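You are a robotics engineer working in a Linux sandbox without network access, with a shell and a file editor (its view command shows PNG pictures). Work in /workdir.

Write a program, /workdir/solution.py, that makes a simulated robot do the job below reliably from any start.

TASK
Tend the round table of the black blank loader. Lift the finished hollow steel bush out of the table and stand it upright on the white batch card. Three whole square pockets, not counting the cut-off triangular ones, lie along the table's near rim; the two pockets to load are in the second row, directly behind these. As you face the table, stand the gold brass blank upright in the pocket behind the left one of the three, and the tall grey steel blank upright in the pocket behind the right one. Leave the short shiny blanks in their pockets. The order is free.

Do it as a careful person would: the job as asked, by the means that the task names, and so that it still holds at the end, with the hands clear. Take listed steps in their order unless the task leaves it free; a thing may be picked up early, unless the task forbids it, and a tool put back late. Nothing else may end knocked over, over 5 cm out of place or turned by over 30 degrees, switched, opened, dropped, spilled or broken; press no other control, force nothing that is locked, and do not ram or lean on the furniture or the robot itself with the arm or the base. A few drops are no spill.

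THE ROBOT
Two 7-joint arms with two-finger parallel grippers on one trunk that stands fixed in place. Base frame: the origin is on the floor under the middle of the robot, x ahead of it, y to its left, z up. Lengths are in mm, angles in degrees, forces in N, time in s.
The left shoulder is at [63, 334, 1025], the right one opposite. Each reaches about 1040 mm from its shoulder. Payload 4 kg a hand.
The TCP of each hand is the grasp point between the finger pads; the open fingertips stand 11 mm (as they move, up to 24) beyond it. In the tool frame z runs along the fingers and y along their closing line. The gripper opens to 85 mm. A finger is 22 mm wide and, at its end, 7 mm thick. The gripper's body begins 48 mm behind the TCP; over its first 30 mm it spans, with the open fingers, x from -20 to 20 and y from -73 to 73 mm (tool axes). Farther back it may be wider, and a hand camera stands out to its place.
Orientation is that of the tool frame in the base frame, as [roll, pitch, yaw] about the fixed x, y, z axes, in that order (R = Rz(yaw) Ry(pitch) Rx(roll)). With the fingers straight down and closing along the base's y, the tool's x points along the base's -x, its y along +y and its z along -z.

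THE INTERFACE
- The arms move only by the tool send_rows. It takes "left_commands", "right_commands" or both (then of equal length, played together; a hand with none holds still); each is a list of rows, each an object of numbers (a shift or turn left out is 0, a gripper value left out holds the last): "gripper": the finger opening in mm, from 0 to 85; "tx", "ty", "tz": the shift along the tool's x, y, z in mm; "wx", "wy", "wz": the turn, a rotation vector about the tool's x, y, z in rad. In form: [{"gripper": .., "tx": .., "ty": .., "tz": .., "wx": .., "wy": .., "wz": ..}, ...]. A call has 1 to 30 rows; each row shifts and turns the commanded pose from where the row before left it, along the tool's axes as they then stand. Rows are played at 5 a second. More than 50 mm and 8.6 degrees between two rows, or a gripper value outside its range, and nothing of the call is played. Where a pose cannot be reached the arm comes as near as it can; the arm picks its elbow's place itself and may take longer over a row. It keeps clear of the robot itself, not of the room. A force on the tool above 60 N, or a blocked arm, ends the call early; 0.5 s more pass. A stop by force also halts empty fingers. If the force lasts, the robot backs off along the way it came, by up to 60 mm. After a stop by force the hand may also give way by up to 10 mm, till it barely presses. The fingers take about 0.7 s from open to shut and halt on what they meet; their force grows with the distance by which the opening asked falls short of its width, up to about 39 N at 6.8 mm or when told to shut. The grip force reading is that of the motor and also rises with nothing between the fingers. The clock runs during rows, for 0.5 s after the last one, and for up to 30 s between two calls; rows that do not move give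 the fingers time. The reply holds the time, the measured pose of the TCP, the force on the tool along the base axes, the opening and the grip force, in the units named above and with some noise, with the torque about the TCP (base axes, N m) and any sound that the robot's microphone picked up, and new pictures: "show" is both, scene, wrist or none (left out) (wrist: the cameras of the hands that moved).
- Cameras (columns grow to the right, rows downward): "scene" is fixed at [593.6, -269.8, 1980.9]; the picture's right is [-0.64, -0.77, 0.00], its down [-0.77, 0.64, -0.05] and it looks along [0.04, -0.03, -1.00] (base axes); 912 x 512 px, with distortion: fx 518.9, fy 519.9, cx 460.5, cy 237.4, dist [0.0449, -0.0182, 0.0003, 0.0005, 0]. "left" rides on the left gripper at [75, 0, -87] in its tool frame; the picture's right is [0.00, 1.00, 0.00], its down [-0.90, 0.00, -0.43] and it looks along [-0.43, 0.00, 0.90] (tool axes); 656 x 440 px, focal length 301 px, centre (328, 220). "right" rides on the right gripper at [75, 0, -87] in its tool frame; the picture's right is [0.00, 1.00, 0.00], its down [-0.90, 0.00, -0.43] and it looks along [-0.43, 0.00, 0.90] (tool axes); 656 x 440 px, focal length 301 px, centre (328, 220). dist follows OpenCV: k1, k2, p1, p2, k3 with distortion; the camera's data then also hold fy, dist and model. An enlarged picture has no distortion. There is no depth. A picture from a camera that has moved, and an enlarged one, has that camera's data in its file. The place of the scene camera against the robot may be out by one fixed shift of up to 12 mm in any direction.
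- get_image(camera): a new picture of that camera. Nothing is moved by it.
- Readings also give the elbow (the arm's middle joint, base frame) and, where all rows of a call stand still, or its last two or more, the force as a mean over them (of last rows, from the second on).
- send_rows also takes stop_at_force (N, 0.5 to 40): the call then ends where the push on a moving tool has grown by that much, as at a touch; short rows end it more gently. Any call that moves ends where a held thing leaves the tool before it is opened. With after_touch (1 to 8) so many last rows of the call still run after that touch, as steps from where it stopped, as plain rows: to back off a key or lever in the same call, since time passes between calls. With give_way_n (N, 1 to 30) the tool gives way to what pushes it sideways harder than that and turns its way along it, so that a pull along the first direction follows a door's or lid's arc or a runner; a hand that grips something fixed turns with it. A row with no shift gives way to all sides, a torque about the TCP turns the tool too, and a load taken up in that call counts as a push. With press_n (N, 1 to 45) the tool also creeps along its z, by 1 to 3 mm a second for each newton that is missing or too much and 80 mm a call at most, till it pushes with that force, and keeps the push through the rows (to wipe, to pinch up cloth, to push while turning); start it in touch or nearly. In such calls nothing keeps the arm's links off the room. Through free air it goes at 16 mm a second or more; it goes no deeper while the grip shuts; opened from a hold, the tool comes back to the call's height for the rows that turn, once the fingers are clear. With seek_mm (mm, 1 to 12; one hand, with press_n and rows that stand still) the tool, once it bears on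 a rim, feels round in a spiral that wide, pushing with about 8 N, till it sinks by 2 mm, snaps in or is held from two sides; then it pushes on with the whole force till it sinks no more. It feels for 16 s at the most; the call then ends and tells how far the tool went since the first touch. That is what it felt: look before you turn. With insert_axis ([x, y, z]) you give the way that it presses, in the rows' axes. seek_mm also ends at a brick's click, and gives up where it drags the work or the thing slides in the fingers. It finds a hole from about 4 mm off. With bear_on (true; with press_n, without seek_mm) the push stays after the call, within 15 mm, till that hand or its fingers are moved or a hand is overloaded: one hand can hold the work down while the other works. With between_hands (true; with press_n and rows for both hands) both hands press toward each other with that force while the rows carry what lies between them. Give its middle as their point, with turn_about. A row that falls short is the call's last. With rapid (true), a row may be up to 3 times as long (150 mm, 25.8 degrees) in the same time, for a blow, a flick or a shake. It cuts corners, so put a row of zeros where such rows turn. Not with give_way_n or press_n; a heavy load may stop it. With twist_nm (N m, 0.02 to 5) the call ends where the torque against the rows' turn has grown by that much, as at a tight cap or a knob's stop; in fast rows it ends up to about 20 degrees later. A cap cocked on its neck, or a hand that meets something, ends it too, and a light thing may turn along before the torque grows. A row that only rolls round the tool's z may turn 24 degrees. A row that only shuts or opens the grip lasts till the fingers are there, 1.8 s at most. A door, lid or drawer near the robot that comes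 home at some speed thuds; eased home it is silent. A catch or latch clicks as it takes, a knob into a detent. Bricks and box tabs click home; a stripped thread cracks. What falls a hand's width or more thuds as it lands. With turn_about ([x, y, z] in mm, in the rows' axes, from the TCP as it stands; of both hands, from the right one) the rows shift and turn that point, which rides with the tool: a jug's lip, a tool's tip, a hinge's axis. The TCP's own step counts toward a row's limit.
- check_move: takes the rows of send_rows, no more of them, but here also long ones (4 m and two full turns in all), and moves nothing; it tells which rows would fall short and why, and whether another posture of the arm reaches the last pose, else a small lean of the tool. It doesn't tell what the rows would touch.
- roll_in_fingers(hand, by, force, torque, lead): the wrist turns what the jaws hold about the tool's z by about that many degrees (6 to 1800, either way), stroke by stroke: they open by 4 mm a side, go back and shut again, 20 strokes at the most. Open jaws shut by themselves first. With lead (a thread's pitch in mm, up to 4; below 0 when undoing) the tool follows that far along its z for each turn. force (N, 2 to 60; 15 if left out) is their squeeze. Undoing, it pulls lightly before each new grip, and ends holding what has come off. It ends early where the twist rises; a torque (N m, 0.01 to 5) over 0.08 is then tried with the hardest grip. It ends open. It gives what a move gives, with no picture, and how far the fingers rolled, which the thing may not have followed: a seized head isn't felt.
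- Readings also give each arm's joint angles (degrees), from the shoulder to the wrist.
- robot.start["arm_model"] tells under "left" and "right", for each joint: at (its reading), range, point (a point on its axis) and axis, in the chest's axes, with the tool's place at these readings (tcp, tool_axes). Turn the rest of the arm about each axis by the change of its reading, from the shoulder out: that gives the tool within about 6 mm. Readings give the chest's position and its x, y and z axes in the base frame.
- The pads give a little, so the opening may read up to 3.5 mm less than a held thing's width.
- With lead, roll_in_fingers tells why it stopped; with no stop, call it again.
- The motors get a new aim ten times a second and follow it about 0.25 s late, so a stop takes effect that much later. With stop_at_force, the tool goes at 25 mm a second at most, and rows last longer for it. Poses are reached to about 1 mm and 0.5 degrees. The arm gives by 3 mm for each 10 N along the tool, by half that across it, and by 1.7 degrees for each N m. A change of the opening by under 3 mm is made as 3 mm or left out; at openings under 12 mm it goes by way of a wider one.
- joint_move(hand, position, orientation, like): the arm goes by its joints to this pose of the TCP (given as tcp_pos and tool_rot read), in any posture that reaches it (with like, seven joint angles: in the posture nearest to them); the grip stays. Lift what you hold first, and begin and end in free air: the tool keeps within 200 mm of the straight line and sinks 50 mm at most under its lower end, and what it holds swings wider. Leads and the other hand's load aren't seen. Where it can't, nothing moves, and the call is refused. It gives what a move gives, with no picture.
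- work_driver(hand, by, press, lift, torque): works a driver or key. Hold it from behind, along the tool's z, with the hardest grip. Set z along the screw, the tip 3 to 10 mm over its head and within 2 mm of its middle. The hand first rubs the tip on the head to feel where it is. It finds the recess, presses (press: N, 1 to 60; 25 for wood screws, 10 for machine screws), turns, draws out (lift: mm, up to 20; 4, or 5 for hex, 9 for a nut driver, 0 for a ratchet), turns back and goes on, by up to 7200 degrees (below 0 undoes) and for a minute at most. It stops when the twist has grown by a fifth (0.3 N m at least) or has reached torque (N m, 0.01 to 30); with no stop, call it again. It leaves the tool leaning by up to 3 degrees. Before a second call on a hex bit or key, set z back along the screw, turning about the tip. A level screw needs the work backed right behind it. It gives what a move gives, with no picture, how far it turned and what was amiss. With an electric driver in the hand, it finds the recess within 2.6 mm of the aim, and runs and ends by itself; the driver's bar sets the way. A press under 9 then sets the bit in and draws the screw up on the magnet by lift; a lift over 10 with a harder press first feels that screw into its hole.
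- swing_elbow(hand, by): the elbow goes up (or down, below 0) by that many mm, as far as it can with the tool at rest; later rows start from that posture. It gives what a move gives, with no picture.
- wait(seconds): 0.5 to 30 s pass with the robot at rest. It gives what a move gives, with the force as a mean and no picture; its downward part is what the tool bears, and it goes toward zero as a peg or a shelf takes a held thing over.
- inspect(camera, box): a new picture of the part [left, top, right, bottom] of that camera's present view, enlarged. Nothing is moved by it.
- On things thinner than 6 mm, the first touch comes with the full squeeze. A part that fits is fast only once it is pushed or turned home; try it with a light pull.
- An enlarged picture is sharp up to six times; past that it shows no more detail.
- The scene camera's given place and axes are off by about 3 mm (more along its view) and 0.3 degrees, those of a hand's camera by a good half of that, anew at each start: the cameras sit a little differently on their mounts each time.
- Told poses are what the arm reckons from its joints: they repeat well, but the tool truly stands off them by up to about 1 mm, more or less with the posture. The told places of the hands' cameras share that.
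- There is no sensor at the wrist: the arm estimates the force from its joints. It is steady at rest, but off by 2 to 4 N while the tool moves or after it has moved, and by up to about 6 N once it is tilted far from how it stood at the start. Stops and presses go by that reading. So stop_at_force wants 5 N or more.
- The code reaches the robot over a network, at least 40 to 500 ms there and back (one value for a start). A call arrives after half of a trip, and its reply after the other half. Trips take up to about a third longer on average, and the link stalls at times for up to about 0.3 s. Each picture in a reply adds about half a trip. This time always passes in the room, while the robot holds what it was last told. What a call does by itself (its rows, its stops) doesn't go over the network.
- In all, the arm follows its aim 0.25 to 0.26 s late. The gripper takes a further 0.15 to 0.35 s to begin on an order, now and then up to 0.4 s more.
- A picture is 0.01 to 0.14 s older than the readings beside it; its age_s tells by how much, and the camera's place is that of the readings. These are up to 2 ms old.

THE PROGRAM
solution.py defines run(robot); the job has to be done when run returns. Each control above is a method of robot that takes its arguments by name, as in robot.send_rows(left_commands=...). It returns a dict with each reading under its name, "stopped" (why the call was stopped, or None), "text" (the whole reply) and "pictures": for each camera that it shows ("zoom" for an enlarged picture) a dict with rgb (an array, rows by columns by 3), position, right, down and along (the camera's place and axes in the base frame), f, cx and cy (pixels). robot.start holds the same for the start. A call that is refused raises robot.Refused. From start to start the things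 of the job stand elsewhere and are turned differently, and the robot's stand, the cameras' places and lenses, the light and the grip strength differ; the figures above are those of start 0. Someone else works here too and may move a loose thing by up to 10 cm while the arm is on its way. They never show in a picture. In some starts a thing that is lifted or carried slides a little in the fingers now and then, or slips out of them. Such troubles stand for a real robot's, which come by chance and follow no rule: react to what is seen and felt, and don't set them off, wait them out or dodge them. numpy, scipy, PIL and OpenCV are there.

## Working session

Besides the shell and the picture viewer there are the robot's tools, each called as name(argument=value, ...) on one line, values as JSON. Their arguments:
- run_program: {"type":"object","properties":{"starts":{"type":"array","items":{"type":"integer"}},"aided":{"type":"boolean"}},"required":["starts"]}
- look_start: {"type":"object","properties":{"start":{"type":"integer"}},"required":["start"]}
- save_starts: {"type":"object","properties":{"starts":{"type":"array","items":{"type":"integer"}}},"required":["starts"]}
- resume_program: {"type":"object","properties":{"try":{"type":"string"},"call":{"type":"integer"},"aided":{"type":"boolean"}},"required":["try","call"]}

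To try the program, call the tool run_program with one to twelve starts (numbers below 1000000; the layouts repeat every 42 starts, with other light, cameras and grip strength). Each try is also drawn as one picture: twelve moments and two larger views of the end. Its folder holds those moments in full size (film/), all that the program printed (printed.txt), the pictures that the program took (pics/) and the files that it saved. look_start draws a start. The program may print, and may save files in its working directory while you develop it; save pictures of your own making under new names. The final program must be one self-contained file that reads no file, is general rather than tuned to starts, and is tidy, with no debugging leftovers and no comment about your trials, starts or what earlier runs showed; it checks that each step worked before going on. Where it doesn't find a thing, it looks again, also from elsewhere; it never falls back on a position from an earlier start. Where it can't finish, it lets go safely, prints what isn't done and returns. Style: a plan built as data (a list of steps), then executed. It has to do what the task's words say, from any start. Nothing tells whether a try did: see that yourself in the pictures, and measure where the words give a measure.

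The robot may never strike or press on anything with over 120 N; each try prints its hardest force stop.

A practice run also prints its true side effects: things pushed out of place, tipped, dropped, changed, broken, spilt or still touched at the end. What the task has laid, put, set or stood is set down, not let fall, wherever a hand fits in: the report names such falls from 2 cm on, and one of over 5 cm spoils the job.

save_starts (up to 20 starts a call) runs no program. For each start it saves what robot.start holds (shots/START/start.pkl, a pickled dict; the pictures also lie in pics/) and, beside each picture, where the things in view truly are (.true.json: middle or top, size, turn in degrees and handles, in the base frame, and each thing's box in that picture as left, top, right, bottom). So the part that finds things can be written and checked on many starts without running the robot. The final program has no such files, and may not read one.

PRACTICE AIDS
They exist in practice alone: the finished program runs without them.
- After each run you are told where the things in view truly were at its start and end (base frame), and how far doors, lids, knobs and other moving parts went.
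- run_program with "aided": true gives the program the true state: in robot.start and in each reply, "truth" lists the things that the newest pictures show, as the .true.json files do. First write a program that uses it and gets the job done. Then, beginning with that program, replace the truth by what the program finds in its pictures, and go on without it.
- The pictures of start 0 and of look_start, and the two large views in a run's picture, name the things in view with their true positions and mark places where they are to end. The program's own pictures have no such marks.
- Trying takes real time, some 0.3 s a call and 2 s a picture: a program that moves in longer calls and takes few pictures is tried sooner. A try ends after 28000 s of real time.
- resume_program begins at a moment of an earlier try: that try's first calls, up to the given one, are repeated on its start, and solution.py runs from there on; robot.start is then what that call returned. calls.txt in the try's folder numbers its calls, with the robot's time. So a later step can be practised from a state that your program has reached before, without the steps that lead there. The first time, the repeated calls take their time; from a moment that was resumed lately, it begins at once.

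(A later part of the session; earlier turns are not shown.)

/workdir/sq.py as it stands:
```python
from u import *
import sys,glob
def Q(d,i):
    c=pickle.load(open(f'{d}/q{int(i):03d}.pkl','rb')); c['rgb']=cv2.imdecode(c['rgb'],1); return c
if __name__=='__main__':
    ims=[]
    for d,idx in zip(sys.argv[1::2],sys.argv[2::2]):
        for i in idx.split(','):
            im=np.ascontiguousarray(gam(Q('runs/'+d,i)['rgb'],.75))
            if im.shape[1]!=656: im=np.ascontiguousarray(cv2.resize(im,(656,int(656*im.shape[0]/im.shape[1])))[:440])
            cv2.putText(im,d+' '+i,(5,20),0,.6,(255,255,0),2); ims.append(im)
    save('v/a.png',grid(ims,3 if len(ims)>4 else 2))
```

```bash
cd /workdir && awk '$1>236 && $1<287' runs/007_start4/log.txt | grep find_part | cut -c1-220; echo; awk '$1>190 && $1<246' runs/007_start6/log.txt | grep -v "None\|no hand" | cut -c1-200; echo;  awk '$1>278 && $1<325' runs/007_start8/log.txt | grep -v "None\|no hand" | cut -c1-200
```

```text
 240.1     find_part pic 91 brass blank 0.19 [-192.9  181.8  -56. ] ax [0. 0. 1.] err [18.4  3.4 25. ] (0.0s)
 240.1     find_part pic 91 brass blank 0.19 [-197.7  162.6  -56. ] ax [0. 0. 1.] err [ 13.5 -15.7  25. ] (0.1s)
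 244.1     find_part pic 92 brass blank 0.11 [-210.6  -38.9  -56. ] ax [0. 0. 1.] err [  -0.3 -217.2   25. ] (0.1s)
 256.7     find_part pic 93 brass blank 0.14 [-245.4  274.5  -56. ] ax [0. 0. 1.] err [-33.8  96.4  25. ] (0.0s)
 262.9     find_part pic 94 brass blank 0.25 [-230.1  188.   -56. ] ax [0. 0. 1.] err [-18.9   9.7  25. ] (0.1s)
 267.8     find_part pic 95 brass blank 0.08 [  10.9 -259.4   63. ] ax [-0.3 -0.   1. ] err [ 220.2 -438.7  144. ] (0.1s)
 273.9     find_part pic 96 brass blank 0.09 [-198.5  503.1  -56. ] ax [0. 0. 1.] err [ 14.1 324.7  25. ] (0.1s)
 276.7     find_part pic 97 brass blank 0.18 [-252.7  227.3  -56. ] ax [0. 0. 1.] err [-41.2  49.1  25. ] (0.1s)
 285.6     find_part pic 98 brass blank 0.14 [-249.   141.8  -56. ] ax [0. 0. 1.] err [-37.9 -36.3  25. ] (0.1s)

 190.6 #125 r send 6 [-202.9   -2.1  -37.7] az -45 ln 56 g 0.0 F [ 0.1 -0.6 -3.2] q [-119  -64 -106  128   40  -15 -110] el [175 341 179] HELDERR [-35.5  36.9 -12.2] tilt 0/0 STOP  the held thing left
 192.8 #127 r send 6 [-203.3   -1.7   52.2] az -45 ln 56 g 0.0 F [-0.2 -1.  -4.6] q [-116  -44 -106  125   48    2 -103] el [120 275 298]   
 194.7 #128 r send 1 [-203.    -1.8   51.9] az -45 ln 56 g 85.1 F [ 0.6 -1.4 -3.2] q [-116  -44 -106  125   47    1 -103] el [120 276 297]   
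 194.7     find_part pic 57 bush 0.29 [-162.   -52.4  -76. ] ax [0. 0. 1.] err [  40.3 -101.6    0. ] (0.4s)
 194.7     find_part pic 57 bush 0.74 [-137.7  -89.3    0.1] ax [-0.9 -0.2 -0.3] err [  64.8 -138.4   76.1] (7.6s)
 194.7 PRINT bush to the ledge: the bush slipped out of the fingers
 194.7     plan_transfer pic 57 right [-118.7  -85.5    5.2]->[-203.  -75.  -96.] cost 63.6 lean 60 tcp [-15.3   0.   24. ] (0.1s)
 208.5 #130 r send 22 [-198.1 -111.2   70.7] az 19 ln 45 g 85.1 F [ 2.1 -2.9 -3.9] q [-175  -51  -93  108  -92   99  -69] el [329  43 259]   
 210.0 #131 r send 1 [-198.3 -111.1   70.2] az 19 ln 45 g 52.5 F [ 2.  -3.9 -3.4] q [-175  -51  -93  108  -92   99  -69] el [329  41 259]   
 210.0     find_part pic 58 bush 0.20 [-142.8 -100.8    1.1] ax [-0.3 -0.   1. ] err [  59.8 -149.9   77.1] (0.1s)
 210.0     find_part pic 58 bush 0.46 [-148.6 -107.    -2.8] ax [-0.2  1.  -0. ] err [  53.9 -156.1   73.2] (0.5s)
 210.0     find_part pic 58 bush 0.37 [-224.3   12.4  -76. ] ax [0. 0. 1.] err [-22.1 -36.9   0. ] (0.9s)
 210.0     find_part pic 58 bush 0.61 [ -9.8 -54.3  34.4] ax [ 0.2 -1.   0.1] err [ 192.6 -103.   110.4] (15.6s)
 228.4 #133 r send 1 [-198.3 -110.9   70.3] az 19 ln 45 g 52.5 F [ 1.1 -1.8 -2.1] q [-175  -52  -92  108  -93   99  -69] el [331  42 256]   
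 228.4     plan_transfer pic 58 right [-196.8  765.8  -96. ]->[ 0. 92.  0.] cost 7.7 lean 56 tcp [-6.   0.  43.5] (0.3s)
 239.2 #134 r send 24 [-241.3  602.8    3.6] az 42 ln 52 g 52.5 F [ 0.4 -1.2 -0.6] q [-119  -38 -164  104 -175   14 -176] el [113 242 328]   
 240.1 #135 r send 4 [-240.6  607.     3.3] az 42 ln 52 g 52.5 F [ 0.6 -1.4 -1.4] q [-120  -39 -165  104 -175   13 -176] el [117 241 327]   
 241.9 #136 r send 4 [-241.   610.8    3.2] az 43 ln 53 g 52.5 F [ 2.9 -1.5 -1.7] q [-120  -39 -166  103 -175   14 -176] el [118 242 326]   
 241.9 PRINT brass blank to the left pocket: the right arm did not get where it was sent
 241.9     plan_transfer pic 58 right [-196.8  765.8  -96. ]->[ 0. 92.  0.] cost 7.7 lean 56 tcp [-6.   0.  43.5] (0.4s)
 243.3 #137 r send 4 [-239.7  613.8    3.3] az 43 ln 53 g 52.5 F [ 0.9 -2.9 -1.3] q [-121  -39 -166  103 -175   14 -176] el [122 241 325]   
 244.3 #138 r send 4 [-239.3  617.1    2.6] az 44 ln 52 g 52.5 F [ 4.1 -2.7 -1.7] q [-123  -39 -169  102 -174   13 -176] el [130 236 325]   
 245.2 #139 r send 3 [-239.   620.8    2.6] az 45 ln 52 g 52.5 F [ 2.  -2.5 -0.8] q [-124  -39 -170  102 -174   13 -176] el [133 236 325]   
 245.2 PRINT brass blank to the left pocket: the right arm did not get where it was sent
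 245.2     plan_transfer pic 58 right [-196.8  765.8  -96. ]->[ 0. 92.  0.] cost 7.7 lean 56 tcp [-6.   0.  43.5] (0.4s)

 278.9 #205 r send 2 [-224.3  205.7  -46.8] az -16 ln 23 g 29.6 F [-1.4 -0.9 -6.4] q [-115  -42 -121  108  -42   33   -2] el [107 268 309] HELDERR [-21.1   0.8  15.8] tilt 33/0  
 278.9     find_held pic 90 0.88 d [0.4 0.  5.9] ang 0.0 (0.4s)
 280.9 #207 r send 4 [-225.   205.9  -49.1] az -16 ln 23 g 29.6 F [ 0.3 -0.8 -2.6] q [-115  -42 -121  108  -43   33   -2] el [108 269 308] HELDERR [-20.8   0.8  10.3] tilt 33/0 STOP  the force on the 
 280.9     find_held pic 91 0.91 d [ 0.1  0.  -0.6] ang 0.0 (0.4s)
 282.8 #209 r send 1 [-224.9  206.   -49. ] az -15 ln 23 g 49.9 F [ 0.3 -1.   0.2] q [-115  -42 -121  108  -43   33   -2] el [108 269 308] HELDERR [ -6.8   2.4 -16.8] tilt 90/0  
 284.9 #210 r send 7 [-254.7  213.6   24.5] az -15 ln 23 g 49.9 F [0.6 0.5 0.3] q [-104  -36 -109  106  -34   43   -9] el [ 46 254 334]   
 284.9     find_card pic 92 0.43 [-168.5  256.8] err [  24.7 -269.4    1. ] (0.1s)
 284.9     find_part pic 92 brass blank 0.23 [-188.9  208.7  -56. ] ax [0. 0. 1.] err [20.4  4.5 25. ] (0.0s)
 284.9     find_part pic 92 brass blank 0.80 [-206.4  204.9  -81. ] ax [-1.   0.2  0. ] err [ 2.9  0.8 -0. ] (0.1s)
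 284.9     plan_transfer pic 92 right [-167.5  195.6  -81. ]->[-203.  200.  -96.] cost 60.9 lean 60 tcp [-16.3   0.   48. ] (0.1s)
 291.3 #212 r send 26 [-249.4  228.5    2.5] az -28 ln 31 g 49.9 F [-0.8 -0.6  0.9] q [ -95  -71  -77  106  -66   65 -168] el [ 22 402 132]   
 291.3     find_part pic 93 brass blank 0.19 [-196.   195.2  -56. ] ax [0. 0. 1.] err [13.3 -9.  25. ] (0.0s)
 291.3     find_part pic 93 brass blank 0.81 [-210.7  202.7  -81. ] ax [-1.   0.2  0. ] err [-1.3 -1.5 -0. ] (0.1s)
 292.9 #214 r send 3 [-236.7  216.3  -29.5] az -28 ln 31 g 49.9 F [-1.   1.   1.1] q [ -97  -73  -81  108  -71   62 -164] el [ 41 405 118]   
 292.9     find_part pic 94 brass blank 0.26 [-206.1  197.9  -56. ] ax [0. 0. 1.] err [ 3.2 -6.3 25. ] (0.0s)
 292.9     find_part pic 94 brass blank 0.75 [-211.3  202.6  -81. ] ax [-1.   0.2  0. ] err [-2.  -1.6 -0. ] (0.1s)
 295.8 #216 r send 9 [-218.5  206.6  -65.3] az -27 ln 31 g 49.9 F [ 0.7  1.3 -0.2] q [-101  -75  -86  108  -76   59 -162] el [ 65 407  99]   
 295.8     find_part pic 95 brass blank 0.11 [-220.9  201.4  -56. ] ax [0. 0. 1.] err [-11.5  -2.8  25. ] (0.0s)
 295.8     find_part pic 95 brass blank 0.59 [-210.7  200.2  -81. ] ax [-1.   0.3  0. ] err [-1.4 -4.  -0. ] (0.2s)
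 298.1 #218 r send 1 [-218.6  207.6  -65. ] az -28 ln 31 g 30.1 F [ 0.4 -0.3  0.2] q [-101  -76  -85  108  -76   59 -162] el [ 64 407  98]   
 300.2 #220 r send 6 [-213.6  209.8  -19.1] az -28 ln 31 g 30.1 F [-1.4  0.3 -6.6] q [-101  -72  -81  104  -70   62 -164] el [ 64 400 124] HELDERR [-1.1 -1.  -1.9] tilt 90/90  
 300.2     find_held pic 97 0.86 d [ 1.9  0.  -4.3] ang 0.5 (0.4s)
 300.2 PRINT brass blank to the left pocket: there is no clear way on with the brass blank
 304.3 #222 r send 20 [-213.4  210.   -63.4] az -28 ln 31 g 29.6 F [-0.6  1.7 -2.6] q [-101  -76  -86  107  -75   59 -163] el [ 67 407  98] HELDERR [-1.3 -1.1  2.6] tilt 90/91 STOP : the force on the 
 305.6 #223 r send 9 [-213.6  209.9  -63.5] az -28 ln 31 g 29.6 F [-0.6  1.7 -2.3] q [-101  -76  -86  107  -76   59 -163] el [ 66 407  98] HELDERR [-1.4 -1.2  2.4] tilt 90/91 STOP  the force on the to
 306.8 #224 r send 1 [-213.5  210.   -63.3] az -28 ln 31 g 50.4 F [-0.5  1.3 -0.8] q [-101  -76  -86  107  -76   59 -163] el [ 66 407  98] HELDERR [-1.8 -5.1  2.5] tilt 90/91  
 308.8 #225 r send 7 [-250.8  229.9    5.3] az -28 ln 31 g 50.4 F [ 0.2 -0.1 -1.2] q [ -94  -71  -77  106  -66   65 -168] el [ 18 402 134]   
 310.7 #226 r send 25 [-243.   196.2   27.9] az -23 ln 28 g 50.4 F [-0.3  0.6 -0.9] q [-116  -95  -41  108  -89  112 -176] el [176 384 -38]   
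 311.6 #227 r send 22 [-243.5  195.9   27.4] az -22 ln 28 g 50.4 F [ 0.1  0.9 -0.5] q [-115  -94  -42  108  -88  111 -175] el [172 386 -33]   
 312.4 #228 r send 22 [-243.6  194.7   26.4] az -23 ln 28 g 50.4 F [ 0.8  0.5 -1.4] q [-115  -94  -42  108  -88  111 -175] el [174 385 -32]   
 312.4 PRINT brass blank to the left pocket: the right arm did not get where it was sent
 313.4 #229 r send 22 [-244.3  195.    26.5] az -22 ln 27 g 50.4 F [-0.2  0.1 -1.1] q [-115  -94  -42  108  -88  111 -175] el [173 385 -31]   
 314.2 #230 r send 22 [-245.3  194.    25.3] az -22 ln 27 g 50.4 F [ 0.7  0.7 -0.9] q [-115  -94  -42  108  -88  111 -175] el [173 385 -32]   
 315.1 #231 r send 22 [-245.2  193.    25.2] az -22 ln 27 g 50.4 F [-1.3 -0.3 -1.7] q [-115  -94  -42  108  -88  111 -175] el [174 385 -31]   
 315.1 PRINT brass blank to the left pocket: the right arm did not get where it was sent
 316.0 #232 r send 22 [-245.4  192.7   24.3] az -22 ln 27 g 50.4 F [0.3 0.  0.2] q [-116  -94  -42  109  -88  112 -175] el [176 384 -35]   
 316.8 #233 r send 22 [-246.5  193.    24.6] az -22 ln 27 g 50.4 F [ 0.7  1.2 -0.3] q [-116  -94  -42  109  -88  112 -175] el [175 384 -34]   
 317.7 #234 r send 22 [-246.3  191.9   24.5] az -22 ln 27 g 50.4 F [-0.7  0.5  0.2] q [-116  -94  -42  108  -88  112 -176] el [178 383 -31]   
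 317.7 PRINT brass blank to the left pocket: the right arm did not get where it was sent
 318.6 #235 r send 21 [-247.6  191.9   23.6] az -22 ln 27 g 50.4 F [-0.8 -0.1  0.7] q [-116  -94  -42  109  -88  112 -175] el [177 384 -32]   
 319.4 #236 r send 21 [-247.4  191.    23.7] az -22 ln 27 g 50.4 F [-0.2 -0.2 -0.1] q [-116  -94  -42  109  -88  112 -175] el [177 383 -32]   
 320.5 #237 r send 21 [-248.1  188.8   23.8] az -21 ln 26 g 50.4 F [ 0.9  0.6 -1.9] q [-119  -96  -38  109  -91  117 -175] el [199 371 -49]   
 320.5 PRINT brass blank to the left pocket: the right arm did not get where it was sent
 321.4 #238 r send 21 [-248.4  188.8   24. ] az -21 ln 26 g 50.4 F [ 1.6 -0.7 -0.3] q [-117  -94  -41  109  -89  113 -175] el [183 381 -32]   
 322.2 #239 r send 21 [-248.9  186.5   24.8] az -20 ln 26 g 50.4 F [-0.2 -1.3  0.6] q [-120  -96  -38  110  -90  118 -175] el [200 370 -47]   
 323.1 #240 r send 21 [-249.4  186.    24.4] az -20 ln 26 g 50.4 F [ 0.5 -0.4 -1.4] q [-117  -94  -42  110  -88  113 -175] el [185 380 -31]   
 323.1 PRINT brass blank to the left pocket: the right arm did not get where it was sent
 323.9 #241 r send 21 [-249.6  183.7   25.5] az -20 ln 26 g 50.4 F [ 1.3  0.9 -1.4] q [-120  -95  -38  110  -90  117 -176] el [201 370 -43]   
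 324.8 #242 r send 21 [-249.6  183.7   25.5] az -20 ln 26 g 50.4 F [ 1.3  0.9 -1.4] q [-120  -95  -38  110  -90  117 -175] el [201 370 -43]   
```

```bash
cd /workdir && python sq.py 007_start4 90,91,93 007_start6 57,58 007_start8 92,93,96,97
```

```text
(no output)
```

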